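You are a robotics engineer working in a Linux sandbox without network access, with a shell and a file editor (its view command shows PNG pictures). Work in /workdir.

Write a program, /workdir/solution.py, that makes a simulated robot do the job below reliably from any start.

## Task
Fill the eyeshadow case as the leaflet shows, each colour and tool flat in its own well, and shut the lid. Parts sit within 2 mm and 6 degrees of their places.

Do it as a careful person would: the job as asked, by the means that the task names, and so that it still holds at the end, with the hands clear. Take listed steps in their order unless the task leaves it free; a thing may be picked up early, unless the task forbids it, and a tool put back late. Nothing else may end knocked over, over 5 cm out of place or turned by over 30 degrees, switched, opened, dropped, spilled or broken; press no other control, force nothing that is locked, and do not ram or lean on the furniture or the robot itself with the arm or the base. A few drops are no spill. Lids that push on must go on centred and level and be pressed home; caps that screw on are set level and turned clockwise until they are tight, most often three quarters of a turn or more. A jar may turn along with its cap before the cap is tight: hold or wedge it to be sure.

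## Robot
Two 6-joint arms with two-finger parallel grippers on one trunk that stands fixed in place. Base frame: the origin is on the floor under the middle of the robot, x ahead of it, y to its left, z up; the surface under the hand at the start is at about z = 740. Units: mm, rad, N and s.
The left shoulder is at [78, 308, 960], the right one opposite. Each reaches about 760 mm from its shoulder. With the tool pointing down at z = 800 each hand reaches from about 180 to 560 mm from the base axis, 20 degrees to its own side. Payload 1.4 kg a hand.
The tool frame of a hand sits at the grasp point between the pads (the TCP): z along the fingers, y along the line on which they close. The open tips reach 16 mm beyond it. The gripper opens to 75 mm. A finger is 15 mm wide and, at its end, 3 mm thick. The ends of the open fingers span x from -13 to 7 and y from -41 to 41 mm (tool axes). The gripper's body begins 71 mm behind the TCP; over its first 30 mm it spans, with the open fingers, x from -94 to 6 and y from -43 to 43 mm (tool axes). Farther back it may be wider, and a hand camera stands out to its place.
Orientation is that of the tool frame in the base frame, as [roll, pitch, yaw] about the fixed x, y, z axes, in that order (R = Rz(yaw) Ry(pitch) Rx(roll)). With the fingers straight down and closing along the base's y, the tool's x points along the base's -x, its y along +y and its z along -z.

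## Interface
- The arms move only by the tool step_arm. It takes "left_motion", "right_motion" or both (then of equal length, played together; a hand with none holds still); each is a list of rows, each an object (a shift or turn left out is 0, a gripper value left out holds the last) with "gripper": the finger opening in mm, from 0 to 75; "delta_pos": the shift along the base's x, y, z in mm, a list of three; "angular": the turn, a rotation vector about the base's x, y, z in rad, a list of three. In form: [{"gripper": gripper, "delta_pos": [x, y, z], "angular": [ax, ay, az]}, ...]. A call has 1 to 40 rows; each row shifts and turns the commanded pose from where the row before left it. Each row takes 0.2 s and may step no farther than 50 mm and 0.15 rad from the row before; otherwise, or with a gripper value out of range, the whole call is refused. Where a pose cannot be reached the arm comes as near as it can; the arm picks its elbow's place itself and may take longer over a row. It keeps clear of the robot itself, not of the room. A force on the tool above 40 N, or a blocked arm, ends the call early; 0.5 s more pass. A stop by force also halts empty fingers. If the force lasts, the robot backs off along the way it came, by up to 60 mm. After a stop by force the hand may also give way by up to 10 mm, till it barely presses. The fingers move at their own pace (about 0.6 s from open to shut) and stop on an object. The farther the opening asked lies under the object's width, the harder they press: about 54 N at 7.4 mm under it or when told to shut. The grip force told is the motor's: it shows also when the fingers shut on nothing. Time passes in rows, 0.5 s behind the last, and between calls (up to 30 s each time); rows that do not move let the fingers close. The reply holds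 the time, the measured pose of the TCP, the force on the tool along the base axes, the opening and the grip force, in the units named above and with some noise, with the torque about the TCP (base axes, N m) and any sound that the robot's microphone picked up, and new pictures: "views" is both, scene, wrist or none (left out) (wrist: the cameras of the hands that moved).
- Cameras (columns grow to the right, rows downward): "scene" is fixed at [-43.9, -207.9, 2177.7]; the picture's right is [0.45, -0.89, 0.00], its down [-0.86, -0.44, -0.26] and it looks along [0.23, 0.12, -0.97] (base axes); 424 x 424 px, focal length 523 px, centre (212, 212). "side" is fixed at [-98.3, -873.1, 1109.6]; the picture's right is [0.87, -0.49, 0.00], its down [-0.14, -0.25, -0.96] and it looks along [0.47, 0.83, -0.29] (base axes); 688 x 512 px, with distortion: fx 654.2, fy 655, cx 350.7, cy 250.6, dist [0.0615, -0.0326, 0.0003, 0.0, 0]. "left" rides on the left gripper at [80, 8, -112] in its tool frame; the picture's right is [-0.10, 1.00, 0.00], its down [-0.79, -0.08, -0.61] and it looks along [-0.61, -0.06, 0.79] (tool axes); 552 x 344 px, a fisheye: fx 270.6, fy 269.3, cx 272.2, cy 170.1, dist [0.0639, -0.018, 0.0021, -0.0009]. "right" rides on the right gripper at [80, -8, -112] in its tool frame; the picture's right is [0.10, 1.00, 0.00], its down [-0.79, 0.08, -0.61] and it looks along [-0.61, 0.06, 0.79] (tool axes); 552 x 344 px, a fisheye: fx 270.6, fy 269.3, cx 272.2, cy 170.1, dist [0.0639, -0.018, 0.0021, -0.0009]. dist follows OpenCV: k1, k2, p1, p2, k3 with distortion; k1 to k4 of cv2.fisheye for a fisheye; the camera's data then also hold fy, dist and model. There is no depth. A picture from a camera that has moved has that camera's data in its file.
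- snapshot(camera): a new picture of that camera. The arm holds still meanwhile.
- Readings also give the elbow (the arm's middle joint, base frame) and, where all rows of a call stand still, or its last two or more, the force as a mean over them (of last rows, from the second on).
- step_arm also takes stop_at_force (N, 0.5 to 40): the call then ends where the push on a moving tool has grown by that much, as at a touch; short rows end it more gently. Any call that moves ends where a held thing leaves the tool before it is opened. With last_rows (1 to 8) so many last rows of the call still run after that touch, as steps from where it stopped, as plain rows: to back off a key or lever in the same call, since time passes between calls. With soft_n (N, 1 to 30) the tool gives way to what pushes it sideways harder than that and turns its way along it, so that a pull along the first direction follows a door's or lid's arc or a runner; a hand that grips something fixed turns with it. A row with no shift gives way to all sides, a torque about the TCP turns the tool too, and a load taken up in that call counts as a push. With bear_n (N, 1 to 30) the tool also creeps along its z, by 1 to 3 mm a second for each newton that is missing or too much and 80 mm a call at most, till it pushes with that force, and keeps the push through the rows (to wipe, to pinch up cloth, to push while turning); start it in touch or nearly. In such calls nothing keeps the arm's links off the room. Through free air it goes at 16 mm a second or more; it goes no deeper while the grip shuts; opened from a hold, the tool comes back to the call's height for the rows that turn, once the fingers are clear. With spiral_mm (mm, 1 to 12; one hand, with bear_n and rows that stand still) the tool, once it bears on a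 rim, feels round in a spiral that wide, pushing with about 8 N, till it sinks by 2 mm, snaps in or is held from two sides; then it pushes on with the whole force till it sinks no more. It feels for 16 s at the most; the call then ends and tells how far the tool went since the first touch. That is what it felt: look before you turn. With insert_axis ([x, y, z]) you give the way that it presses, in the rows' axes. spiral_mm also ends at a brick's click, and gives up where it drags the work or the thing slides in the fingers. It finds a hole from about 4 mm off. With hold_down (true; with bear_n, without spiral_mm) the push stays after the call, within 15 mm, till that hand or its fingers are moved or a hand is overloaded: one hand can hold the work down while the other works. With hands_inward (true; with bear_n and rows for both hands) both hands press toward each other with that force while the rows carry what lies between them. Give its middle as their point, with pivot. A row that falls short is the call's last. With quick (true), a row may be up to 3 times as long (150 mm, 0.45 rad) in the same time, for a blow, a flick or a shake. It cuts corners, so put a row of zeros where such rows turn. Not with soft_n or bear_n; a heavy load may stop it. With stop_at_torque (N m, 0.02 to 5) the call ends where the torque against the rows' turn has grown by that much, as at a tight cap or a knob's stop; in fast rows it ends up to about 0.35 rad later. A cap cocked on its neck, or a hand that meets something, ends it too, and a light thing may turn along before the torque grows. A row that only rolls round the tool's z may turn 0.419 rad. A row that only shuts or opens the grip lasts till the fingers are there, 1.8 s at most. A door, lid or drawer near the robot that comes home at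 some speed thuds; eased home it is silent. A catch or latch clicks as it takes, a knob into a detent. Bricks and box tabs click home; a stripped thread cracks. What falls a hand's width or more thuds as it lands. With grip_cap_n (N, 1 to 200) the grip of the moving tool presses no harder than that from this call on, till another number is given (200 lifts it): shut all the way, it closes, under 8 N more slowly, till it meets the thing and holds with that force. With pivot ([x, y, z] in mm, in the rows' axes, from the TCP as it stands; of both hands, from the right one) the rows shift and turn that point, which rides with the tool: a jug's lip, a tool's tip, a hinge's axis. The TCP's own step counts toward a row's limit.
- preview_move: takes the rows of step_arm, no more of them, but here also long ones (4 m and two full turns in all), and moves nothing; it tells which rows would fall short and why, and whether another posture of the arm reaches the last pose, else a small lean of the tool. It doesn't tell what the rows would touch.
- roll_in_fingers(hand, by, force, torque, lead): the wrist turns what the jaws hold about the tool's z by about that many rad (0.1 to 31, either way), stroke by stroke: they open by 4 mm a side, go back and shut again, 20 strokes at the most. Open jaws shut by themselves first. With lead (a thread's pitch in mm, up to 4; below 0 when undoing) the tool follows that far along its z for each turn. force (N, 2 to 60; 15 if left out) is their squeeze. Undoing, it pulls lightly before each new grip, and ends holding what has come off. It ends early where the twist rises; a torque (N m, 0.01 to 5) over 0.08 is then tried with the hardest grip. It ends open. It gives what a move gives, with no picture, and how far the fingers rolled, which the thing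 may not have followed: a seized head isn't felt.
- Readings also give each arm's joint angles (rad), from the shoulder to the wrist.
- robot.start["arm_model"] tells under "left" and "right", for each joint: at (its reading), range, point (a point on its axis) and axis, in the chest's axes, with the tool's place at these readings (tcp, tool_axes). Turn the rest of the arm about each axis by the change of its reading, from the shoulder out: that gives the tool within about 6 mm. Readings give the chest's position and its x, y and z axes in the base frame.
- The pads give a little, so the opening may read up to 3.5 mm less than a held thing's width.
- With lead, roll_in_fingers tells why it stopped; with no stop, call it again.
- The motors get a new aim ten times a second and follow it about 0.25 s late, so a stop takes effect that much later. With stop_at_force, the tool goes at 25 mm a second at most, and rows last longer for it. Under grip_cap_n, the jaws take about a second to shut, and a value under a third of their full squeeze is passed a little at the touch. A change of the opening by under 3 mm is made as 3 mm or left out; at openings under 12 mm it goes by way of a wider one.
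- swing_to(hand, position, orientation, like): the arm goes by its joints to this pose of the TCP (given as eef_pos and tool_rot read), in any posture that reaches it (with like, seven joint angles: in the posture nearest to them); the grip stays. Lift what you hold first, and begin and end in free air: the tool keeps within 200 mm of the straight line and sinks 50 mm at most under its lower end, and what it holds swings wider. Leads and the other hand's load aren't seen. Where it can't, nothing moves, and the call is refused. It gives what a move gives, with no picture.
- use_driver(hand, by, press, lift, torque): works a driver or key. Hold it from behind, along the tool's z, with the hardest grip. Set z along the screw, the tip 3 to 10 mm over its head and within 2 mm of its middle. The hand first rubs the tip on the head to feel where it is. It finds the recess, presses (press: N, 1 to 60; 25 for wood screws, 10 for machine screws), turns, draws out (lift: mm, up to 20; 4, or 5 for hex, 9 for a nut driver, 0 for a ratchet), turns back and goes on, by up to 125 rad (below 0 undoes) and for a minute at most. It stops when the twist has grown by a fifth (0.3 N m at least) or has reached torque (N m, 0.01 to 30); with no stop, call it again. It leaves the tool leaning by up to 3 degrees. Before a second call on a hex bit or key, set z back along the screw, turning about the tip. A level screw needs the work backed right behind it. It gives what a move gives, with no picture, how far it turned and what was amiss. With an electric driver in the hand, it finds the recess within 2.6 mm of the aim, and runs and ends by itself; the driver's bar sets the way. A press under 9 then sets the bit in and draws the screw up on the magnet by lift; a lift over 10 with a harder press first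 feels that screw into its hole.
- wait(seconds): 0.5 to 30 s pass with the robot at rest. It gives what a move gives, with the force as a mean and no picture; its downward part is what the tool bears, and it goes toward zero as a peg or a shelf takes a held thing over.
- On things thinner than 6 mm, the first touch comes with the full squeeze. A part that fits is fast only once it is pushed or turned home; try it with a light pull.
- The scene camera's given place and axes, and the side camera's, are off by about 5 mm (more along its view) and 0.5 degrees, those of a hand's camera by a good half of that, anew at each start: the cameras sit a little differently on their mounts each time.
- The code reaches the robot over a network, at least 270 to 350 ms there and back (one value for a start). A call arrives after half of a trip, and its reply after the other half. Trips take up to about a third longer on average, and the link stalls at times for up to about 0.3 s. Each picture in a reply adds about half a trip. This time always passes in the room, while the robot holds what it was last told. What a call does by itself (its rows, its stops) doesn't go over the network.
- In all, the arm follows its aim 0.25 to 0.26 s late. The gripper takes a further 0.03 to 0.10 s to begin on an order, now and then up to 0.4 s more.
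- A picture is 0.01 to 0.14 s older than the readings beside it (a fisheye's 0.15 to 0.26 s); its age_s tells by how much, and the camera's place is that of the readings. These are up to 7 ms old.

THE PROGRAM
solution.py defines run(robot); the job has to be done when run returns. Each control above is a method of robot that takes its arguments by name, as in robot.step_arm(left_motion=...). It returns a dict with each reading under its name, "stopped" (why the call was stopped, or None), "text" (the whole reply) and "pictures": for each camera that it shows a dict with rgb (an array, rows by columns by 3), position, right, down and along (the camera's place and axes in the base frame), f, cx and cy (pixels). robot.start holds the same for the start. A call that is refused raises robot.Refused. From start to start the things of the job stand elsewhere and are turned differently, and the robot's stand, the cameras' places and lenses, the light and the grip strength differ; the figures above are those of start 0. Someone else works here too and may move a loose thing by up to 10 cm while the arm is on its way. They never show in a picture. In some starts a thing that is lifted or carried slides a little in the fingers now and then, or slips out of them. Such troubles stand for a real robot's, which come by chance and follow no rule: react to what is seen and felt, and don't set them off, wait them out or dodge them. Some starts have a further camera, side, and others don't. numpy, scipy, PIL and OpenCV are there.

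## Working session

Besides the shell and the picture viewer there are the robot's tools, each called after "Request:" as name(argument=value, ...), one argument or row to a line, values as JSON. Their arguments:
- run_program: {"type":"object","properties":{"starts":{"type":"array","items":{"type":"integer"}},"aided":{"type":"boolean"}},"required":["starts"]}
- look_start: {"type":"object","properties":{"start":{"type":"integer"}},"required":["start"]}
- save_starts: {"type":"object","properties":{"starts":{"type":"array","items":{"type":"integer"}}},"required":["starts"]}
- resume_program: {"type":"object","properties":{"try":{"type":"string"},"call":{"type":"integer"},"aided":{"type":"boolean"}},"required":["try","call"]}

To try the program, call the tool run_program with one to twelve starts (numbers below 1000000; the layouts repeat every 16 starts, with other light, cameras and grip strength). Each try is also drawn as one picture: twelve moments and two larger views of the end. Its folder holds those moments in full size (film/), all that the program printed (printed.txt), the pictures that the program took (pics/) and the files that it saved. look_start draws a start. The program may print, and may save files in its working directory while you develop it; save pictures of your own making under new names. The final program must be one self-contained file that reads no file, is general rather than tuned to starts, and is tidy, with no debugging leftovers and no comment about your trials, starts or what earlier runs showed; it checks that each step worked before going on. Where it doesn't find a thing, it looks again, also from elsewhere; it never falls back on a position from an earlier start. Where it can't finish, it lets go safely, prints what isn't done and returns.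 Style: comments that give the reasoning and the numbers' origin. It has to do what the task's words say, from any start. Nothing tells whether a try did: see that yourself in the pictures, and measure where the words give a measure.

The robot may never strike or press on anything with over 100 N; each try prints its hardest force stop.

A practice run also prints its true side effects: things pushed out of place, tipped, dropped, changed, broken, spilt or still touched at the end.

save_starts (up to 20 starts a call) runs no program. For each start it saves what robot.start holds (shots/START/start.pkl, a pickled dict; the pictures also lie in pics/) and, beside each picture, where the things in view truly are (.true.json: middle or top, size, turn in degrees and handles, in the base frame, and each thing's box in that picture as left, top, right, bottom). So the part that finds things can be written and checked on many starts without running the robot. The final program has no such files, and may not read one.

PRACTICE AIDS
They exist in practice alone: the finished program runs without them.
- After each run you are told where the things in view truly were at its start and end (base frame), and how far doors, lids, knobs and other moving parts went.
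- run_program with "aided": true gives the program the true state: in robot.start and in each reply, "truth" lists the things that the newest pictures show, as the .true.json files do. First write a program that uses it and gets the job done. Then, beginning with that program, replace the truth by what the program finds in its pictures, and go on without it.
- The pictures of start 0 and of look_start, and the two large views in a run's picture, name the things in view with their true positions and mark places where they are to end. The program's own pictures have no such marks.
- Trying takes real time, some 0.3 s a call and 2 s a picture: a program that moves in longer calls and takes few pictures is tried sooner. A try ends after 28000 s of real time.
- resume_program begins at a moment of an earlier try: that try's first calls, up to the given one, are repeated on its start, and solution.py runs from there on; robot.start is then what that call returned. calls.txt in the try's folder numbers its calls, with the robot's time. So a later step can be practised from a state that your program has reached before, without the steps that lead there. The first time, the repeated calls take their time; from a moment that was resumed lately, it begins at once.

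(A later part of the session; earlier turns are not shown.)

```bash
cd /workdir; cat dev/e_cap.py; cat dev/t_far3.py; cat dev/p3_arm.py; head -130 runs/036_start204/calls.txt | cut -c1-160
```

```text
CAP=420
_entries=entries
def entries(room,grip,name):
    w=_entries(room,grip,name)
    if not w and name=='brush' and _S.get('dumps',0)<400:
        _S['dumps']=_S.get('dumps',0)+1
        j=_S['job']
        _pk.dump(dict(errors=[a.errors for a in j.arms], origin=j.arms[0].origin, yaw=j.arms[0].yaw, leaflet=room.leaflet, loose=[(f.name, f.p, f.R, f.doubt) for f in room.loose], filled=room.filled, case=(case.p,case.R), refused=[a.refused for a in j.arms], grip=(grip.arm.name,grip.found,grip.p,grip.R,grip.width,grip.at,grip.axes)), open('noentry.pkl', 'wb'))
    return w
from t_far import *
import lib
j,F=setup(10); f=F['purple']; a=j.arms[0]
D=pickle.load(open(sys.argv[1],'rb'))
for arm,e in zip(j.arms,D['errors']): arm.errors=e; arm.origin=D['origin']; arm.yaw=D['yaw']
j.room=Room(D['leaflet'],[x.base() for x in j.arms]); f.p,f.R=D['p'],D['R']
j.room.loose=[f]
print([(n,p.round()) for n,p,R in D['loose'] if np.linalg.norm(p-f.p)<150], D['refused'], a.errors.round(1))
src=open('p7_plan.py').read(); s=src[src.index('def shoves('):src.index('def tip_height')]
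s=s.replace("        for gain, length in sorted(gains)[:2]:","        print(way.round(2),len(starts),sorted((round(g,1),l) for g,l in gains)[:2], sorted((round(c,1),g,round(np.degrees(np.arccos(-R[2,2]))),round(room.crowding(p,R,0,fit.p,low=True),1)) for c,p,R,g in starts)[:5])\n        for gain, length in sorted(gains)[:2]:")
G=shoves.__globals__; exec(s,G)
W=sorted(G['shoves'](j.room,a,f),key=lambda w:w[0])
print(f.p,round(np.linalg.norm((f.p-a.base())[:2]),1), len(W), [ (round(w[0],1), (w[2]-w[1]).round()[:2], round(np.degrees(np.arccos(-w[3][2,2])))) for w in W[:2]])


# ---------------------------------------------------------------- an arm and its camera

class Arm:
    """An arm's readings and what has been learnt of where it truly is.

    The unknowns, with their likely size: the case's place and yaw as this arm sees it, the zero errors of five
    joints (the swivel's is part of the case's place), the sag of three, and the camera's shift and turn on its
    mount. Angles are in 0.01 rad, so that all are of one order. The sizes are the robot's given tolerances; play,
    friction and stiffness are what its readings show against the commands.
    """
    SPREAD = np.array([15, 15, 4, 5] + [2, 2, 4, 4, 4] + [1, 1, 1] + [2.5] * 3 + [0.4] * 3)
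    PLAY = np.array([2.5, 0, 0, 0, 1.5, 1.5]) * 1e-3  # rad to either side between motor and link
    FRICTION = np.array([7, 16, 15, 13, 9, 9]) * 1e-3  # rad by which each joint trails its aim
    STIFFNESS = np.array([75, 75, 75, 10, 10, 10]) * 1e3  # N mm per rad between aim and joint
    # The readings give the camera's place only roughly rounded; this is their mean (place, turn in degrees).
    MOUNT = {"left": ([80.1, 7.9, -112.8], [-28.43, -31.38, 91.77]),
             "right": ([80.0, -7.9, -112.9], [-30.56, -27.72, 81.10])}

    def __init__(self, name, start):
        self.name, self.side = name, 1 if name == "left" else -1
        self.chain = Chain(start["arm_model"][name], np.array(start["chest position"]), np.array(start["chest axes"]))
        self.origin, self.yaw = np.zeros(3), 0.0
        self.errors = np.zeros(len(self.SPREAD))
        self.learnt = self.errors.copy()
        self.board, self.lens = np.full(3, 128.0), None  # the board's colour as last seen, and any one view
        self.lag = np.array([-self.FRICTION, self.FRICTION])
        self.motors = None
        self.read(start)
        self.command, self.opening = self.chain.forward(self.q), min(self.width, 75.0)
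        self.adrift = True  # the robot's own idea of the command may differ by some millimetres
        self.steps = 0  # rows since the two were last made to agree
        self.refused = []  # postures that the robot would not take

    def read(self, reply):
        R = Rotation.from_euler("xyz", reply[self.name + "_tool_rot"]).as_matrix()
        motors = self.chain.inverse(np.array(reply[self.name + "_eef_pos"], float), R)[0]
        # A link stays behind until its motor has crossed the play.
        self.q = motors if self.motors is None else np.clip(self.q, motors - self.PLAY, motors + self.PLAY)
        self.motors = motors
        self.width, self.squeeze = float(reply[self.name + "_grip_width"]), float(reply[self.name + "_grip_force"])

    def bend(self, q, errors):
        """True less read joint angles: the zero errors, and sag that grows with each link's lever."""
        links = np.cumsum(((q - self.chain.at) * self.chain.sense + self.chain.zero)[1:4])
        levers = np.cumsum((np.sin(links) * [0.5, 0.5, 0.5])[::-1])[::-1]
        return 0.01 * np.r_[0, errors[4:7] + errors[9:12] * levers, errors[7:9]]

    def pose(self, q=None, errors=None):
        """The tool's true place and axes."""
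        q, errors = self.q if q is None else q, self.errors if errors is None else errors
        p, R = self.chain.forward(q + self.bend(q, errors))
        back = turn([0, 0, -self.yaw - 0.01 * errors[3]])
        return back @ (p - self.origin - errors[:3]), back @ R

    def joints(self, p, R):
        """The readings at which the tool has this pose, and the reach to spare there."""
        forth = turn([0, 0, self.yaw + 0.01 * self.errors[3]])
        q, spare = self.chain.inverse(forth @ p + self.origin + self.errors[:3], forth @ R)
        return q - self.bend(q - self.bend(q, self.errors), self.errors), spare

    def mount(self, errors=None):
        """The camera's place and axes in the tool frame."""
        errors = self.errors if errors is None else errors
        place, turned = self.MOUNT[self.name]
        return place + errors[12:15], turn(0.01 * errors[15:18]) @ turn(rad(turned))

    def camera(self, q, errors=None):
        (p, R), (place, axes) = self.pose(q, errors), self.mount(errors)
        return p + R @ place, R @ axes

    def view(self, picture):
        """A picture just taken, with its camera's true place and the gripper masked."""
        view = View(picture)
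        view.q, view.width = self.q.copy(), self.width
        self.place(view)
        board = board_colour(view)
        view.board = self.board = self.board if board is None else board
        return view

    def place(self, view, margin=3):
        """Give a view its camera's place by the present errors, and mask the gripper with a margin in pixels."""
        view.p, view.R = self.camera(view.q)
        view.hidden[:] = 0
        shapes = [np.array([[7, y, z] for y in (-48, 0, 48) for z in (-100, -57)])]
        for side in (-1, 1):
            inner, outer, rear, knee, heel, pad = finger_corners(view.width, side)
            down = np.array([0, side * 7, -18])
            shapes += [[inner, outer, rear, knee, (rear + pad) / 2],
                       [knee, (rear + pad) / 2, pad, pad + [-20, 0, -22], heel, heel + down, heel + [0, 0, -50]]]
        for shape in shapes:
            uv = view.pixel(np.array(shape), *self.mount())
            cv2.fillConvexPoly(view.hidden, cv2.convexHull(np.round(uv).astype(np.int32)), 1)
        view.hidden = cv2.dilate(view.hidden, np.ones((2 * margin + 1,) * 2, np.uint8))

    def calibrate(self, case_views, finger_views, reaches):
        """Fit the unknowns to the case's outline and to the fingers' own; gives the share of the first that fits."""
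        for reach in reaches:
            fingers, cases = [], []
            for view in finger_views:
                view.p, view.R = self.mount()
                view.hidden[:] = 0
                fingers.append((view, *find_steps(view, finger_outline(view.width), min(reach, 3))))
            for view in case_views:
                self.place(view)
                cases.append((view, *find_steps(view, case_outline(view.p), reach)))

            def misfit(errors):
                # The joints' play blurs the case's evidence, the fingers' is sharp: it is weighted fourfold.
                mount = self.mount(errors)
                return np.concatenate(
                    [((v.pixel(X, *self.camera(v.q, errors)) - uv) * n).sum(1) for v, X, uv, n in cases]
                    + [4 * ((v.pixel(X, *mount) - uv) * n).sum(1) for v, X, uv, n in fingers])

            self.errors = solve(misfit, self.errors, self.SPREAD, 4.0, max(1.5, reach / 4), rounds=1)
        hits = (np.abs(misfit(self.errors)[:sum(len(c[1]) for c in cases)]) < 1.5).sum()
        return hits / max(1, sum(v.shows(v.pixel(case_outline(v.p)[:, 0]), 6).sum() for v in case_views))

    def trim(self, view, empty):
        """Fit the case's place, and the arm's last errors, to the edges of the case and of these wells in one picture.

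        Gives the view relative to the case, or None if the case is not about there.
        """
        spread = np.array([3, 3, 1.5, 0.8, 0.15, 0.15, 0.45, 0.45, 0.25])

        def state(x):
            errors = self.learnt + np.r_[0, 0, x[3], 0, x[4:], np.zeros(9)]
            return case.p + np.r_[x[:2], 0], case.R @ turn(0.01 * x[2] * UP), errors

        def eye(x):
            at, axes, errors = state(x)
            p, R = self.camera(view.q, errors)
            return (p - at) @ axes, axes.T @ R

        def attempt(reaches):
            x = np.zeros(len(spread))
            for reach in reaches:
                near.p, near.R = eye(x)
                wells = [well_outline(near.p, name) for name in empty if reach < 4]
                edge = np.concatenate([case_outline(near.p)] + wells)
                X, uv, n = find_steps(near, edge, reach)
                x = solve(lambda x: ((near.pixel(X, *eye(x)) - uv) * n).sum(1),
                          x, spread, 1.0, max(0.5, reach / 6), rounds=1)
            hits = (np.abs(((near.pixel(X, *eye(x)) - uv) * n).sum(1)) < 1).sum()
            return hits / max(near.shows(near.pixel(edge[:, 0]), 6).sum(), 30), x

        # A wide search may lock on to the bright things just inside the edge, a narrow one may miss the edge.
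        near = copy.copy(view)
        support, x = max(map(attempt, ((5, 3, 2.5), (8, 5, 3, 2.5), (14, 7, 3, 2.5))), key=lambda found: found[0])
        near.p, near.R = eye(x)
        LOG('trim', x, support) #DEV
        if support < 0.5:
            return None
        case.p, case.R, self.errors = state(x)
        view.p, view.R = self.camera(view.q)
        return near

    def base(self):
        """A point on the swivel's axis."""
        return turn([0, 0, -self.yaw - 0.01 * self.errors[3]]) @ (self.chain.base - self.origin - self.errors[:3])

    def bearing(self, p):
        return np.arctan2(*(p - self.base())[1::-1])

    def leeway(self, q):
        """How far the hand is from where the robot, going by its readings, would refuse to take it.

        That is the plate on which the arms stand, their swivels and the post between them (sizes by preview_move).
        """
        p, R = self.chain.forward(q)
        x, y, z = (p + HAND @ R.T).T
        bx, by, bz = self.chain.base
        plate = outside(np.c_[x - bx, z - bz], np.array([-300, -300]), np.array([116, -58]))
        return min(plate.min(), np.hypot(x - bx, np.abs(y) - abs(by)).min() - 80, np.hypot(x, y).min() - 50)

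    def effort(self, p, R):
        """How awkward a pose is: infinite out of reach, growing near the ends of the reach and of the joints."""
        q, spare = self.joints(p, R)
        room = np.minimum(q - self.chain.range[:, 0], self.chain.range[:, 1] - q).min()
        if spare < 2 or room < 0.06 or any(np.abs(q - bad).max() < 0.1 for bad in self.refused):
            return np.inf
        leeway = self.leeway(q) if (turn(self.yaw * UP) @ p + self.origin)[0] < 380 else np.inf
        ends = np.maximum(0, 1 - np.array([spare / 40, room / 0.4, leeway / 30])) ** 2 @ [5, 3, 6]
        return ends + 0.15 * q[5] ** 2 + (np.arccos(np.clip(-R[2, 2], -1, 1)) / 0.6) ** 2 if leeway > 7 else np.inf

    def nearest(self, p, R):
        """Joints for a pose, drawn in toward the base as far as the reach demands."""
        for _ in range(4):
            q, spare = self.joints(p, R)
            if spare >= 1.5:
                break
            p = p - (2 - spare) * 1.1 * heading(self.bearing(p))
        return np.clip(q, self.chain.range[:, 0] + 0.03, self.chain.range[:, 1] - 0.03)

    def lead(self, change, share=1.0):
        """How far beyond a goal the aim must lie for friction to let each joint get there."""
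        full = np.where(change > 0, self.lag[1] + self.PLAY, self.lag[0] - self.PLAY)
        return share * full * np.tanh(np.abs(change) / 0.002)

    def levers(self, point):
        """How a point that rides with the tool moves with each joint, in mm per rad."""
        p, R = self.pose()
        moved = [self.pose(self.q + 1e-4 * e) for e in np.eye(6)]
        return np.array([at + axes @ ((point - p) @ R) - point for at, axes in moved]) / 1e-4

    def rows(self, aims, opening):
        """Pairs of a row of step_arm and the pose that it commands, along these aims and within a row's limits.

        The robot drops steps of a small fraction of a millimetre, so these are saved up for a later row.
        """
        low = self.chain.range[:, 0] + [0.02, 0.02, 0.06, 0.02, 0.02, 0.02]
        last, (at, axes), pairs = self.aim, self.command, []
        for goal in np.clip(aims, low, self.chain.range[:, 1] - 0.02):
            p, R = self.chain.forward(goal)
            count = max(np.linalg.norm(p - at) / 47, np.linalg.norm(turn_of(R @ axes.T)) / 0.14)
            for last in np.linspace(last, goal, 2 if count <= 1 else int(1.5 * count) + 2)[1:]:
                p, R = self.chain.forward(last)
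                shift, turned = (p - at).round(1), turn_of(R @ axes.T).round(3)
                shift, turned = shift * (np.abs(shift).max() > 0.45), turned * (np.abs(turned).max() > 0.0025)
                at, axes = at + shift, turn(turned) @ axes
                row = {"delta_pos": shift.tolist(), "angular": turned.tolist(), "gripper": opening}
                pairs.append((row, (at, axes)))
        return pairs

    @property
    def aim(self):
        """The joint angles that the motors are told."""
        return self.chain.inverse(*self.command)[0]

    def paced(self, corners, speed):
        """Aims along a polygon in joint space, starting and ending gently; `speed` is the top one in mm a row."""
        legs = [np.linspace(a, b, 8, endpoint=False) for a, b in zip([self.aim, *corners], corners)]
        fine = np.concatenate(legs + [corners[-1:]])
        poses = [self.chain.forward(q) for q in fine]
        turning = min(0.13, speed / 150)
        steps = [max(np.linalg.norm(b[0] - a[0]) / speed, np.linalg.norm(turn_of(b[1] @ a[1].T)) / turning, 1e-6)
                 for a, b in zip(poses, poses[1:])]
        # Near full stretch a small shift takes a large turn of the elbow, which would set the arm swinging.
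        way = np.r_[0, np.cumsum(np.maximum(steps, np.abs(np.diff(fine[:, 2])) * 200 / speed))]
        count = int(np.ceil(way[-1] + min(3, 2 * np.sqrt(way[-1]))))
        pace = np.minimum(np.minimum(np.arange(count), np.arange(count)[::-1]) + 0.5, 3)
        marks = np.cumsum(pace) / pace.sum() * way[-1]
        return np.array([np.interp(marks, way, joint) for joint in fine.T]).T

    def find_fingers(self, view):
        """Slide the mount till the fingers' outline lies on that in the picture, then fit it."""
        edge, best = finger_outline(view.width), (-np.inf, None)
        for dx in np.arange(-9, 9.1, 1.5):
            for dy in np.arange(-8, 8.1):
                self.errors[12:14] = dx, dy
                view.p, view.R = self.mount()
                uv, n = across(view, edge)
                contrast = view.sample(view.grey, uv + 2 * n) - view.sample(view.grey, uv - 2 * n)
                best = max(best, (np.minimum(contrast, 40).sum(), (dx, dy)))
        self.errors[12:14] = best[1]
        self.calibrate([], [view], (3, 3))

    def find_case(self, view, span):
        """Shift and turn the case till its outline has dark inside and light outside."""
        self.place(view, 6)
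        outline = [(cv2.GaussianBlur(view.grey, (0, 0), 2), case_outline(view.p)[::2])]
        shift, yaw, _ = match(view, outline, around(0, span, 4), around(0, span, 4), around(0, span / 400, 0.02), 5)
        self.shift(shift)
        self.errors[3] += 100 * yaw

    def shift(self, by):
        """Allow for the camera's seeing things off by so much from where they are."""
        self.errors[:3] += turn([0, 0, self.yaw + 0.01 * self.errors[3]]) @ by
1 2.8 s step_arm
2 6.0 s step_arm
3 6.3 s snapshot
4 11.6 s step_arm
5 12.6 s swing_to
6 13.6 s step_arm
7 16.1 s step_arm
8 17.1 s step_arm
9 20.0 s step_arm
10 21.0 s step_arm
11 25.1 s step_arm
12 26.1 s step_arm
13 30.3 s step_arm
14 31.3 s step_arm
15 36.3 s step_arm
16 37.3 s step_arm
17 43.1 s step_arm
18 44.1 s step_arm
19 48.1 s step_arm
20 49.1 s step_arm
21 52.2 s step_arm
22 53.2 s step_arm
23 75.7 s step_arm
24 76.7 s step_arm
25 82.8 s step_arm
26 83.8 s step_arm
27 89.7 s step_arm
28 90.7 s step_arm
29 98.5 s step_arm
30 101.4 s step_arm
31 102.4 s swing_to
32 103.4 s step_arm
33 105.4 s step_arm
34 106.4 s step_arm
35 109.5 s step_arm
36 110.6 s step_arm
37 114.3 s step_arm
38 115.3 s step_arm
39 119.5 s step_arm
40 120.5 s step_arm
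41 125.7 s step_arm
42 126.7 s step_arm
43 132.7 s step_arm
44 133.7 s step_arm
45 137.7 s step_arm
46 138.7 s step_arm
47 141.9 s step_arm
48 143.0 s step_arm
49 175.7 s step_arm
50 176.8 s step_arm
51 186.2 s step_arm
52 187.2 s step_arm
53 196.3 s step_arm
54 197.3 s step_arm
55 208.1 s step_arm
56 209.1 s swing_to
57 210.1 s step_arm
58 216.2 s step_arm
59 217.3 s step_arm
60 221.6 s step_arm
61 222.7 s step_arm
62 225.5 s step_arm
63 228.2 s step_arm
64 230.8 s step_arm
65 237.2 s step_arm
66 238.3 s step_arm
67 240.8 s step_arm
68 245.0 s step_arm
69 246.0 s step_arm
70 249.6 s step_arm
71 252.4 s step_arm
72 253.4 s step_arm
73 256.6 s step_arm
74 257.6 s step_arm
75 259.8 s step_arm
76 262.2 s step_arm
77 263.2 s step_arm
78 267.5 s step_arm
79 268.5 s step_arm
80 274.3 s step_arm
81 275.3 s swing_to
82 276.3 s step_arm
83 282.4 s step_arm
84 283.4 s step_arm
85 288.6 s step_arm
86 289.6 s step_arm
87 298.9 s step_arm
88 299.9 s step_arm
89 303.9 s step_arm
90 304.9 s step_arm
91 309.1 s step_arm
92 310.2 s step_arm
93 312.3 s step_arm
94 313.3 s step_arm
95 315.8 s step_arm
96 317.2 s step_arm
97 322.2 s step_arm
98 325.9 s step_arm
99 327.7 s step_arm
100 330.2 s step_arm
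101 335.5 s step_arm
102 336.6 s swing_to
103 337.6 s step_arm
104 338.8 s step_arm
105 345.0 s step_arm
106 346.0 s step_arm
107 350.9 s step_arm
108 352.0 s step_arm
109 357.1 s step_arm
110 358.1 s step_arm
111 362.1 s step_arm
112 363.2 s step_arm
113 365.3 s step_arm
114 366.3 s step_arm
115 368.8 s step_arm
116 370.2 s step_arm
117 371.7 s step_arm
118 375.1 s step_arm
119 377.0 s step_arm
120 379.4 s step_arm
121 380.4 s step_arm
122 384.5 s step_arm
123 385.5 s step_arm
124 391.1 s step_arm
125 392.1 s step_arm
126 396.6 s step_arm
127 397.6 s step_arm
128 401.1 s step_arm
129 403.0 s step_arm
130 404.0 s step_arm
```

```bash
cd /workdir; ls runs/036_start204/pics | grep png | head -80 | tr '\n' ' '; cat dev/mp.py; python3 - <<'E'
import pickle,numpy as np
np.set_printoptions(precision=2,suppress=True)
D=pickle.load(open('runs/037_start204/noentry.pkl','rb'))
for k,v in D.items(): print(k,v)
E
```

```text
000_left.png 000_right.png 000_scene.png 000_side.png 004_scene.png 008_left.png 010_left.png 013_left.png 016_left.png 019_left.png 022_left.png 025_left.png 028_left.png 030_left.png 034_left.png 037_left.png 040_left.png 045_right.png 048_right.png 050_right.png 053_right.png 055_right.png 058_right.png 061_right.png 063_right.png 066_right.png 069_right.png 072_right.png 075_right.png 079_right.png 081_right.png 084_right.png 090_right.png 093_right.png 097_right.png 099_right.png 1006_right.png 1008_right.png 1010_right.png 1012_right.png 1014_right.png 1021_right.png 1024_right.png 1026_right.png 1028_right.png 102_right.png 1030_right.png 1038_right.png 1040_right.png 1042_right.png 1044_right.png 1046_right.png 1053_right.png 1056_right.png 1058_right.png 105_right.png 1060_right.png 1062_right.png 1069_right.png 1071_right.png 1073_right.png 1075_right.png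 1078_right.png 1085_right.png 1088_right.png 108_right.png 1090_right.png 1092_right.png 1094_right.png 1102_right.png 1104_right.png 1106_right.png 1108_right.png 1110_right.png 1117_right.png 111_right.png 1120_right.png 1122_right.png 1124_right.png 1126_right.png # montage of a run's pictures by picture number: mp.py 036_start204 40 64 [step] [cols] [scale]
import sys,glob,cv2,numpy as np
d=sys.argv[1]; a,b=int(sys.argv[2]),int(sys.argv[3]); st=int(sys.argv[4]) if sys.argv[4:] else 1; c=int(sys.argv[5]) if sys.argv[5:] else 4; z=float(sys.argv[6]) if sys.argv[6:] else 0.7
T=[]
for k in range(a,b,st):
    for f in glob.glob(f'/workdir/runs/{d}/pics/{k:03d}_*.png'):
        im=cv2.resize(cv2.imread(f),(int(552*z),int(344*z)),interpolation=cv2.INTER_AREA); cv2.putText(im,f.split('/')[-1][:5],(3,14),0,0.5,(0,255,255),1); T.append(im)
T+=[T[0]*0]*(-len(T)%c)
cv2.imwrite('/workdir/v/a.png',np.vstack([np.hstack(T[k:k+c]) for k in range(0,len(T),c)]))
errors [array([-15.57,  -0.85,  -1.24,  -0.02,   1.61,   0.46,   5.81,   2.06,
         3.05,  -0.14,  -0.86,  -0.53,  -4.12,   2.3 ,   6.03,  -0.12,
        -0.33,  -0.35]), array([10.21, -3.48, -0.49, -0.54, -0.31,  0.32, -4.4 ,  1.75, -2.79,
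       -0.08, -0.29, -0.08, -2.06, -0.87,  2.24, -0.45, -0.49,  0.21])]
origin [390.  -60.  759.6]
yaw 0.0
leaflet (array([260.,   0.,   0.]), np.float64(-0.09999999999999999))
loose [('yellow', array([133.91, 280.41,   1.39]), array([[ 0.37, -0.93,  0.  ],
       [ 0.93,  0.37,  0.  ],
       [-0.  ,  0.  ,  1.  ]]), np.float64(2.30815910218139)), ('red', array([-36.08, 312.35,   1.39]), array([[-0.3 , -0.95,  0.  ],
       [ 0.95, -0.3 ,  0.  ],
       [ 0.  ,  0.  ,  1.  ]]), np.float64(1.9059207926478323)), ('black', array([-25.93, 170.96,   1.38]), array([[-0.04, -1.  ,  0.  ],
       [ 1.  , -0.04,  0.  ],
       [-0.  ,  0.  ,  1.  ]]), np.float64(1.3299230085010705)), ('orange', array([ 59.76, 245.46,   1.38]), array([[-0.16, -0.99,  0.  ],
       [ 0.99, -0.16, -0.  ],
       [ 0.  ,  0.  ,  1.  ]]), np.float64(1.478186408826185)), ('white', array([ 10.28, 248.3 ,   1.38]), array([[-0.06, -1.  ,  0.  ],
       [ 1.  , -0.06, -0.  ],
       [ 0.  ,  0.  ,  1.  ]]), np.float64(1.2075797307093314)), ('green', array([ 80.92, 185.16,   1.36]), array([[-0.1, -1. ,  0. ],
       [ 1. , -0.1,  0. ],
       [-0. ,  0. ,  1. ]]), np.float64(1.4429565603451928)), ('grey', array([197.82, 252.62,   1.42]), array([[ 0.14, -0.99, -0.  ],
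       [ 0.99,  0.14, -0.  ],
       [ 0.  , -0.  ,  1.  ]]), np.float64(2.0233949557332727)), ('purple', array([146.42, 187.86,   1.38]), array([[ 0.75, -0.66,  0.  ],
       [ 0.66,  0.75,  0.  ],
       [-0.  , -0.  ,  1.  ]]), np.float64(1.8410372349623427)), ('teal', array([-108.08,  259.74,    1.39]), array([[ 0.17, -0.99,  0.  ],
       [ 0.99,  0.17, -0.  ],
       [ 0.  ,  0.  ,  1.  ]]), np.float64(3.105929715300533)), ('pink', array([-40.61, 255.39,   1.51]), array([[ 0.39, -0.92, -0.  ],
       [ 0.92,  0.39,  0.  ],
       [-0.  , -0.  ,  1.  ]]), np.float64(1.696042966941429)), ('champagne', array([-32.61, 600.96,   4.69]), array([[ 0.64, -0.43, -0.63],
       [-0.58,  0.26, -0.77],
       [ 0.5 ,  0.86, -0.08]]), np.float64(2.949752888663207)), ('rose', array([ -70.25, -345.71,    0.67]), array([[ 0.39, -0.92, -0.  ],
       [ 0.83,  0.35, -0.43],
       [ 0.4 ,  0.17,  0.9 ]]), np.float64(1.9702349168838065)), ('bronze', array([  -5.45, -348.91,   -1.01]), array([[ 0.22, -0.97, -0.01],
       [ 0.9 ,  0.21, -0.38],
       [ 0.37,  0.08,  0.92]]), np.float64(2.5100452890632603)), ('brown', array([-86.91, 174.67,   1.44]), array([[-0.96, -0.3 ,  0.  ],
       [ 0.3 , -0.96,  0.  ],
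       [-0.  ,  0.  ,  1.  ]]), np.float64(1.8869573882864508)), ('pearl', array([  89.39, -333.67,    1.35]), array([[ 1.  , -0.07,  0.  ],
       [ 0.07,  1.  ,  0.01],
       [-0.  , -0.01,  1.  ]]), np.float64(2.1284101095726933)), ('pencil', array([  87.46, -235.47,    7.15]), array([[ 0.,  1.,  0.],
       [-1.,  0., -0.],
       [-0.,  0.,  1.]]), np.float64(1.0788276773976198)), ('brush', array([ 177.67, -234.98,    7.23]), array([[ 0.,  1.,  0.],
       [-1.,  0., -0.],
       [-0., -0.,  1.]]), np.float64(1.6479041253018105))]
filled ['applicator']
case (array([ 1.34, -0.9 ,  0.  ]), array([[ 1.,  0.,  0.],
       [-0.,  1.,  0.],
       [ 0.,  0.,  1.]]))
refused [[], []]
grip ('right', (array([ 175.84, -234.98,    6.84]), array([[ 0.  ,  0.91, -0.41],
       [-1.  , -0.  , -0.  ],
       [-0.  ,  0.41,  0.91]])), array([ 171.91, -232.97,   15.65]), array([[ 0.17,  0.91,  0.37],
       [ 0.91, -0.  , -0.4 ],
       [-0.37,  0.41, -0.84]]), 9.0, array([ 2.06, -0.  ,  9.64]), array([[-0.91, -0.  , -0.41],
       [-0.  ,  1.  , -0.  ],
       [ 0.41,  0.  , -0.91]]))
```

```bash
cd /workdir; cat dev/p5_room.py dev/p8_find.py
```

```text
# ---------------------------------------------------------------- what the hands must keep off

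TIP = 17.1  # where the fingers touch: 1 mm beyond their given length
HINGE, LID_OPEN = np.array([83.0, 0, 4.0]), rad(150)  # the lid is 160 mm long and leans back against its stop


def finger_points(width):
    """Points on the fingers, in the tool frame: the tips, the slanting rear edge, the front edge and the back.

    They follow the outline that the hand's own camera shows.
    """
    one = [[x, y, TIP] for x in (6.2, 1, -4.3) for y in (0, 2.8)]
    one += [[-9, 0, 10], [-14, 0, 4], [-14, 4.5, 4], [-29, 0, -13], [-29, 7.5, -13], [-54, 2, -40], [-54, 19, -40]]
    one += [[6.2, 0, 11], [6.2, 0, 6], [6.2, 4.5, 6], [6.2, 0, -1], [6.3, 0, -13]]
    one += [[6.3, 7.5, -13], [6.4, 14, -30], [6.5, 21, -45]]
    return np.concatenate([(np.array(one) + [0, width / 2, 0]) * [1, side, 1] for side in (-1, 1)])


def body_points(width):
    """Points on the gripper's body, its motor and the camera on its stalk, by the robot's given sizes."""
    half = max(43, width / 2 + 28)
    points = [[x, y, z] for x in (8, -43, -94) for y in (-half, 0, half) for z in (-65, -100)]
    points += [[-44 + x, y, z] for x, y in ((45, 0), (-45, 0), (0, 45), (0, -45)) for z in (-150, -210)]
    return np.array(points + [[80 + x, y, -112 + z] for x, z in ((-16, 10), (10, 18), (20, -8)) for y in (-22, 22)])


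HAND = np.concatenate([finger_points(50), body_points(50)])


class Room:
    """The fixed things round the case, and the loose ones as last seen."""

    def __init__(self, leaflet, bases):
        self.leaflet, self.bases = leaflet, np.array(bases)
        self.loose, self.filled = [], []
        self.lid_open = True

    def stand(self, X):
        """Distance of points from the arms' swivels, and from the plate 63 mm under these that juts 110 mm ahead."""
        ahead = (X - self.bases[0]) @ np.cross(unit(self.bases[0] - self.bases[1]), UP)
        swivels = [np.linalg.norm((X - base)[..., :2], axis=-1) - 72 for base in self.bases]
        return np.minimum.reduce([np.maximum(ahead - 110, X[..., 2] - self.bases[0, 2] + 63), *swivels])

    def fixed(self, X):
        """Distance of points from leaflet, tool rests, tray, lid and the robot itself, each as a simple block."""
        x, y, z = np.moveaxis(X, -1, 0)
        u, v, w = np.moveaxis((X - self.leaflet[0] - UP * TABLE_Z) @ turn([0, 0, self.leaflet[1]]), -1, 0)
        parts = [np.maximum.reduce([w * np.cos(LEAN) - u * np.sin(LEAN), np.abs(v) - LEAFLET[0] / 2, w - LEAFLET[1]]),
                 np.maximum.reduce([outside(X, *RESTS), 14 - np.abs(y - RESTS[:, 1].mean()), z - 1]),
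                 np.maximum.reduce([y + 368, 85 - x, z - 25]), self.stand(X)]
        if self.lid_open:
            X = case.local(X)
            above = (X - HINGE) @ [-np.sin(LID_OPEN), 0, -np.cos(LID_OPEN)]
            parts.append(np.maximum(outside(X, np.array([HINGE[0], -CASE[1]]), np.array([232, CASE[1]])), above - 3))
        return np.minimum.reduce(parts)

    def gap(self, X, but=None):
        """Distance of points from everything but the ground and the thing at the place `but`."""
        gap = self.fixed(X)
        middle = X.reshape(-1, 3).mean(0)
        span = np.linalg.norm(X - middle, axis=-1).max()
        things = [(f.shape, f.p, f.R) for f in self.loose] + [(SHAPE[name], *case.seat(name)) for name in self.filled]
        for shape, p, R in things:
            if np.linalg.norm(p - middle) < span + 45 and (but is None or np.linalg.norm(p - but) > 14):
                gap = np.minimum(gap, shape.distance(X, p, R))
        return gap

    def crowding(self, p, R, width, but=None, low=False):
        """A cost for how near a hand comes to things, infinite at a touch. If `low`, the tips may meet the ground."""
        fingers, body = (p + points @ R.T for points in (finger_points(width), body_points(width)))
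        X = np.concatenate([fingers, body])
        exempt = np.r_[np.full(len(fingers), 99.0 * low), np.zeros(len(body))]
        gap = np.minimum(self.gap(X, but), X[:, 2] - ground(X, 3) + exempt)
        tight = min(gap[:len(fingers)].min() + 2, gap[len(fingers):].min() - 2)
        return np.inf if tight < 0 else 6 * max(0, 1 - tight / 9) ** 2


# ---------------------------------------------------------------- seeing where things are

class Finder(Mover):
    """The arms as carriers of their cameras, and a memory of what these have seen."""

    def __init__(self, robot):
        super().__init__(robot)
        self.seen = []  # for each loose thing its possible poses, best first
        self.carried = set()  # the names of those that have been picked up

    def set_up(self):
        """Find the case and the leaflet from above, then get to know each arm and what lies on its side."""
        for arm in self.arms:
            self.park(arm)
        for _ in range(3):
            p, yaw, leaflet, score = find_station(self.robot.snapshot(camera="scene")["pictures"]["scene"])
            if score > 0.45:
                break
        else:
            raise Stuck("the case is not in the scene camera's picture")
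        LOG('station', p, yaw, leaflet, score) #DEV
        for arm in self.arms:
            arm.origin, arm.yaw = p, yaw
        case.p, case.R = np.zeros(3), np.eye(3)
        self.room = Room(leaflet, [arm.base() for arm in self.arms])
        for arm in self.arms:
            self.calibrate(arm)

    def calibrate(self, arm):
        """Learn the arm's and the camera's errors: from the fingers over the light board, then from the case."""
        def from_above(x, y, z, yaw, opening, pitch=0):
            p = np.array([x, y * arm.side, z], float)
            poses = [(p, tool_axes(arm.bearing(p) + yaw * arm.side, rad(a))) for a in range(pitch, 50, 4)]
            self.travel(arm, *min(poses, key=lambda pose: arm.effort(*pose)), opening)
            return self.look(arm)

        fingers = [from_above(-30, 250, 110, 0.3, 75)]
        self.grip(arm, 30)
        fingers.append(self.look(arm))
        arm.find_fingers(fingers[0])
        # The first picture has to show an end of the case, or it could be anywhere along its sides.
        for first in ((-40, 150, 150, 0, 75), (-20, 190, 190, -0.6, 75), (-70, 90, 190, 0.6, 75)):
            arm.errors[:12], cases = 0, []
            for stop in (first, (-10, 60, 75, 0.8, 45), (0, 40, 70, -0.5, 45), (-10, 110, 65, 1.3, 45),
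                         (10, 100, 100, -1.0, 45), (30, 10, 60, 0.2, 45, 24), (20, 130, 50, 0.4, 45)):
                cases.append(from_above(*stop))
                arm.find_case(cases[-1], 64 if len(cases) == 1 else 24)
                arm.calibrate(cases, fingers, (14, 8, 5))
            support = arm.calibrate(cases, fingers, (3, 3))
            LOG('calibrated', arm.name, support, arm.errors) #DEV
            if support > 0.75:
                break
        else:
            raise Stuck(f"the {arm.name} camera does not agree with its arm")
        arm.learnt, arm.lens = arm.errors.copy(), cases[-1]
        for view in fingers[:1] + cases[::2]:
            arm.place(view)
            view.board = board_colour(view) if board_colour(view) is not None else view.board
            self.note(view)
        for x, y in ((235, 250), (-70, 280), (-90, 90)):
            self.note(self.look_at(arm, np.array([x, y * arm.side, BOARD_Z]), 270))

    def note(self, view, near=None, radius=0.0):
        """Enter the things in a picture, or those round a place; a better sight replaces an earlier one of its spot."""
        # The leaflet's drawings and the robot's own parts can look like pans.
        found = [fits for fits in find_pans(view, near, radius) + find_tools(view)
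                 if self.room.fixed(view.on_level(view.pixel(fits[0].p), TABLE_Z + 20)) > -8
                 and not self.at_home(fits[0])]
        for fits in found:
            self.weigh(fits)
            # From behind, a pan on its rim mirrors other colours; that sight must not keep out the one of its face.
            same = [old for old in self.seen if np.linalg.norm(old[0].p - fits[0].p) < 14]
            worse = [old for old in same if fits[0].doubt < old[0].doubt + 1.5 * (near is not None)]
            if all(old in worse or old[0].name != fits[0].name for old in same):
                self.seen = [old for old in self.seen if old not in worse] + [fits]
        self.forget()
        LOG('note', [(f[0].name, *f[0].p.round().astype(int).tolist(), round(np.degrees(f[0].tilt)), str(round(f[0].doubt, 1))) for f in found if f[0].doubt < 5]) #DEV
        return found

    def at_home(self, fit):
        """Whether a sight is of a thing that is known to be in its well."""
        view = fit.sights[-1].view
        spot = view.on_level(view.pixel(fit.p), WELL_Z + HEIGHT)
        return any(SHAPE[name].distance(spot, *case.seat(name)) < 1 + 6 * SHAPE[name].tool for name in self.room.filled)

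    def weigh(self, fits):
        """Add to each sight what else is known."""
        for fit in fits:
            # Once the true white or grey is in its well, what looks like it can only be a pan's bare back.
            if fit.name in NEUTRAL and fit.name in self.room.filled:
                fit.name = "metal"
            # The case's dark slots make shapes of their own. Little lies on it but what has been carried there.
            unlikely = case.distance(fit.p) < 0 and (fit.name not in self.carried or fit.tilt > 0.9)
            fit.doubt += 3 * (self.room.fixed(fit.p) < -3 or unlikely)

    def expect(self, fit, name, p, R):
        """Enter a thing where it has just been let go, to be looked for there first, and from its powder's side."""
        guess = copy.copy(fit)
        if fit.name == "metal":
            p, R = p - HEIGHT * R[:, 2], R * [1, -1, -1]
        guess.name, guess.p, guess.R, guess.sights, guess.doubt, guess.flat = name, p, R, [], 3.9, False
        self.seen.append([guess])
        self.forget()

    def forget(self, place=None):
        """Drop what was seen at a place, and renew the list of what the hands must keep off."""
        if place is not None:
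            self.seen = [fits for fits in self.seen if np.linalg.norm((fits[0].p - place)[:2]) > 14]
        best = {fit.name: fit for fit in sorted((fits[0] for fits in self.seen), key=lambda f: -f.doubt)
                if fit.name not in self.room.filled}
        self.room.loose = [f[0] for f in self.seen if f[0].doubt < (5 if f[0] is best.get(f[0].name) else 3)]

    def nearer_arm(self, p):
        return min(self.arms, key=lambda arm: np.linalg.norm((p - arm.base())[:2]) - 60 * (arm is self.busy))

    def inspect(self, fits):
        """Look at a thing from near, and from a second side if one picture leaves its pose open. None if it is gone."""
        arm, earlier = self.nearer_arm(fits[0].p), [copy.copy(sight) for sight in fits[0].sights[-1:]]
        arm.errors = arm.learnt.copy()
        # The earlier sight may be from afar and from the other arm, yet it helps to tell which way a pan leans.
        for sight in earlier:
            sight.sway = 4.0
        sights, eyes, chances = earlier[:], [sight.view.p for sight in earlier], 1 + (fits[0].doubt < 4)
        for _ in range(4):
            place, rivals = fits[0].p, [f for f in fits if f.cost < fits[0].cost + 12]
            self.forget(place)
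            self.room.loose.append(fits[0])
            try:
                view = self.look_at(arm, place, facing=[f.R[:, 2] for f in rivals[:2]], avoid=eyes,
                                    opening=max(arm.opening, 45))
            except Stuck:
                return None
            eyes.append(view.p)
            new = [f for f in self.note(view, place, 110) if np.linalg.norm(f[0].p - place) < 16]
            chances = np.inf if new else chances - 1
            if not chances:
                return None
            if not new:
                continue
            new = min(new, key=lambda f: f[0].doubt + (f[0].name != fits[0].name))
            shape = new[0].shape
            alike = new[0].name == fits[0].name != "metal" and new[0].floor == fits[0].floor
            if new[0].flat and fits[0].flat and alike:
                return new[0]
            if shape is not fits[0].shape:
                sights, fits = [], []
            sights.append(new[0].sights[-1])
            joint = [rest(shape, sights, f.p, f.R) for f in new + fits * (not shape.tool)]
            fits = distinct(f for f in joint if f and f.support > 0.7 and named(f).name != "well")
            self.weigh(fits)
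            if not fits:
                fits, sights = new, sights[-1:]
            elif sum(s not in earlier for s in sights) > 1:
                break
        self.forget(fits[0].p)
        self.seen.append(fits[:1])
        self.forget()
        return fits[0]

    def search(self, last):
        """Pictures that between them show each spot in reach from above and, for a pan on its rim, from six sides.

        Each is the one that shows the most of what is yet unseen; spots near a thing's `last` place count most.
        """
        def grid(xs, ys, z):
            return np.array([[x, y, z] for x in xs for y in ys], float)

        X = grid(range(-150, 341, 35), range(-490, 491, 35), BOARD_Z)
        in_reach = np.min([np.linalg.norm(X - a.base(), axis=1) for a in self.arms], 0) < 760
        X = X[(self.room.fixed(X + 12 * UP) > 0) & in_reach]
        sides = np.array([UP, *map(heading, np.arange(6) * np.pi / 3)])
        unseen = (0.05 + np.exp(-np.square(X - last).sum(1) / 130 ** 2))[:, None] * [8, 1, 1, 1, 1, 1, 1]
        stops = []
        for arm in self.arms:
            arm.errors = arm.learnt.copy()
            for p in grid(range(-150, 271, 105), range(-525, 526, 105), 70):
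                for R in (tool_axes(arm.bearing(p) + rad(a), rad(b))
                          for a in (0, -55, 55, -100, 100) for b in (-25, 0, 20, 40)):
                    if arm.effort(p, R) < 5 and self.room.crowding(p - 10 * UP, R, 45) == 0:
                        eye, axes = arm.camera(arm.joints(p, R)[0])
                        near = np.linalg.norm(eye - X, axis=1) < 310
                        clear = arm.lens.shows(arm.lens.pixel(X, eye, axes), 25) & near
                        stops.append((arm, p, R, clear[:, None] & (unit(eye - X) @ sides.T > 0.48)))
        for _ in range(40):
            worth = [unseen[shown].sum() / (1 + np.linalg.norm(p - arm.pose()[0]) / 900 + 0.5 * (arm is not self.busy))
                     for arm, p, _, shown in stops]
            arm, p, R, shown = stops.pop(int(np.argmax(worth)))
            arm.errors = arm.learnt.copy()
            if self.travel(arm, p, R, 45):
                unseen[shown] *= 0.2
                yield self.look(arm)

    def find(self, name, last):
        """A thing's pose from near; or that of a pan of its shape which shows only its metal back.

        The longer the search, the more doubtful the sights that are followed up. Bare metal can look like white or
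        grey, so white is taken late, and so is metal while one of the two is wanted.
        """
        def doubt(fit):
            extra = {name: 1.5 * (name == "white"),
                     "metal": max(2, fit.doubt - 0.5) + 2 * (name in NEUTRAL and fit.flat)}
            return fit.doubt + extra.get(fit.name, np.inf) if fit.shape is SHAPE[name] else np.inf

        views, limit, inspected = self.search(last), 4.5, []
        for _ in range(70):
            fits = min(self.seen, key=lambda fits: doubt(fits[0]), default=None)
            if fits and doubt(fits[0]) < limit:
                if fits[0] in inspected:
                    return fits[0]
                fit = self.inspect(fits)
                inspected.append(fit)
                if fit is None or fit.doubt > 5.5:
                    self.forget((fit or fits[0]).p)
                if fit is None and doubt(fits[0]) < 3.5:
                    views = self.search(fits[0].p)
                continue
            view = next(views, None)
            if view is None:
                break
            self.note(view)
            limit = min(limit + 0.2, 8)
        raise Stuck(f"the {name} is not to be seen")

    def trim(self, arm, view, but=None):
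        """Renew the case's place by a picture. The wells that are empty help, but for the one being filled."""
        return arm.trim(view, [name for name in WELL if name not in self.room.filled and name != but])

    def find_case(self, arm):
        """Look for the case from higher up, as far round its last place as it may have been moved."""
        for distance in (260, 330):
            view = self.look_at(arm, case.p, distance)
            edge = placed(case_outline(case.local(view.p))[::3], np.zeros(3), case.R)
            case.p, yaw, _ = match(view, [(cv2.GaussianBlur(view.grey, (0, 0), 2), edge)], around(case.p[0], 120, 5),
                                   around(case.p[1], 120, 5), around(0, 0.6, 0.04), 6)
            case.R = turn(yaw * UP) @ case.R
            LOG('case found at', case.p, yaw) #DEV
            if self.trim(arm, view):
                return
        raise Stuck("the case is not to be seen")

    def sits(self, arm, view, name):
        """Whether a thing lies in its well, by this picture and, if that leaves it open, by more from other sides.

        In the well it has 1 mm of play. With an edge on the rim it would be 3.8 mm higher at that side.
        """
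        shape, sights, eyes = SHAPE[name], [], []
        while True:
            fit = seated(self.trim(arm, view, name), name)
            if fit:
                sights += fit.sights
                amiss = misplaced(Fit(shape, sights, WELL[name], SEATED, AT_WELL, WELL_Z, 0.4, steady=True), name)
                LOG('sits?', name, len(sights), amiss, fit.p - WELL[name], np.degrees(fit.R[:2, 2]), fit.grow, fit.support) #DEV
                # One picture cannot tell a raised end of a tool from one that lies aside.
                if len(sights) > shape.tool and amiss < 1.5 + 0.2 * len(sights):
                    self.forget(case.seat(name)[0])
                    self.room.filled.append(name)
                    return True
                if len(sights) > shape.tool and amiss > 5 - len(sights):
                    return False
            else: #DEV
                LOG('sits?', name, 'no outline') #DEV
            eyes.append(view.p)
            if len(eyes) == 2 + bool(sights):
                return False
            view = self.look_at(arm, case.seat(name)[0], 150, facing=[unit([-0.6, 0, 1])] * shape.tool, avoid=eyes,
                                opening=max(arm.opening, 45))


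AT_WELL = np.array([3, 3, 3, 12, 12, 4])


def seated(view, name):
    """A thing at its well, in a view that is relative to the case; None if it does not show there."""
    fit = view and follow(view, SHAPE[name], WELL[name], SEATED, (7, 4, 2.5), AT_WELL, floor=WELL_Z, dark=True)
    return fit if fit and fit.sights[0].shown > 0.6 and may_be(fit, name) else None


def misplaced(fit, name):
    """By how many mm a thing at its well is higher at one side, or off the middle.

    A pan that is not home shows it by its tilt, a tool, whose thin tip can overhang the rim, by its place; so the
    other measure is given some grace.
    """
    rise, off = np.ptp(fit.shape.corners @ fit.R[2]), np.linalg.norm((fit.p - WELL[name])[:2])
    return max(rise - 0.9, off) if fit.shape.tool else max(rise, off - 0.7)
```

```bash
cd /workdir; python3 dev/mp.py 036_start204 56 140 1 5 0.62; sed -n 130,200p runs/036_start204/calls.txt | tr '\n' ';'
```

```text
130 404.0 s step_arm;131 406.4 s step_arm;132 407.9 s step_arm;133 410.2 s step_arm;134 413.6 s step_arm;135 415.4 s step_arm;136 417.9 s step_arm;137 418.9 s step_arm;138 421.8 s step_arm;139 422.8 s swing_to;140 423.8 s step_arm;141 427.6 s step_arm;142 428.6 s step_arm;143 432.7 s step_arm;144 433.8 s step_arm;145 440.4 s step_arm;146 441.4 s step_arm;147 443.9 s step_arm;148 445.3 s step_arm;149 448.4 s step_arm;150 451.9 s step_arm;151 453.7 s step_arm;152 456.1 s step_arm;153 457.1 s step_arm;154 460.9 s step_arm;155 461.9 s step_arm;156 466.4 s step_arm;157 467.4 s step_arm;158 471.5 s step_arm;159 472.5 s step_arm;160 474.6 s step_arm;161 475.6 s step_arm;162 478.0 s step_arm;163 479.2 s step_arm;164 482.4 s step_arm;165 485.8 s step_arm;166 487.6 s step_arm;167 490.1 s step_arm;168 491.1 s step_arm;169 495.0 s step_arm;170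 496.0 s swing_to;171 497.0 s step_arm;172 502.0 s step_arm;173 503.0 s step_arm;174 507.0 s step_arm;175 508.1 s step_arm;176 510.1 s step_arm;177 511.2 s step_arm;178 513.6 s step_arm;179 515.0 s step_arm;180 516.5 s step_arm;181 520.0 s step_arm;182 521.8 s step_arm;183 524.2 s step_arm;184 525.2 s step_arm;185 529.2 s step_arm;186 530.2 s step_arm;187 535.2 s step_arm;188 536.2 s step_arm;189 540.6 s step_arm;190 541.7 s step_arm;191 543.7 s step_arm;192 544.7 s step_arm;193 547.2 s step_arm;194 548.6 s step_arm;195 550.1 s step_arm;196 553.6 s step_arm;197 555.4 s step_arm;198 557.8 s step_arm;199 558.8 s step_arm;200 561.8 s step_arm;
```

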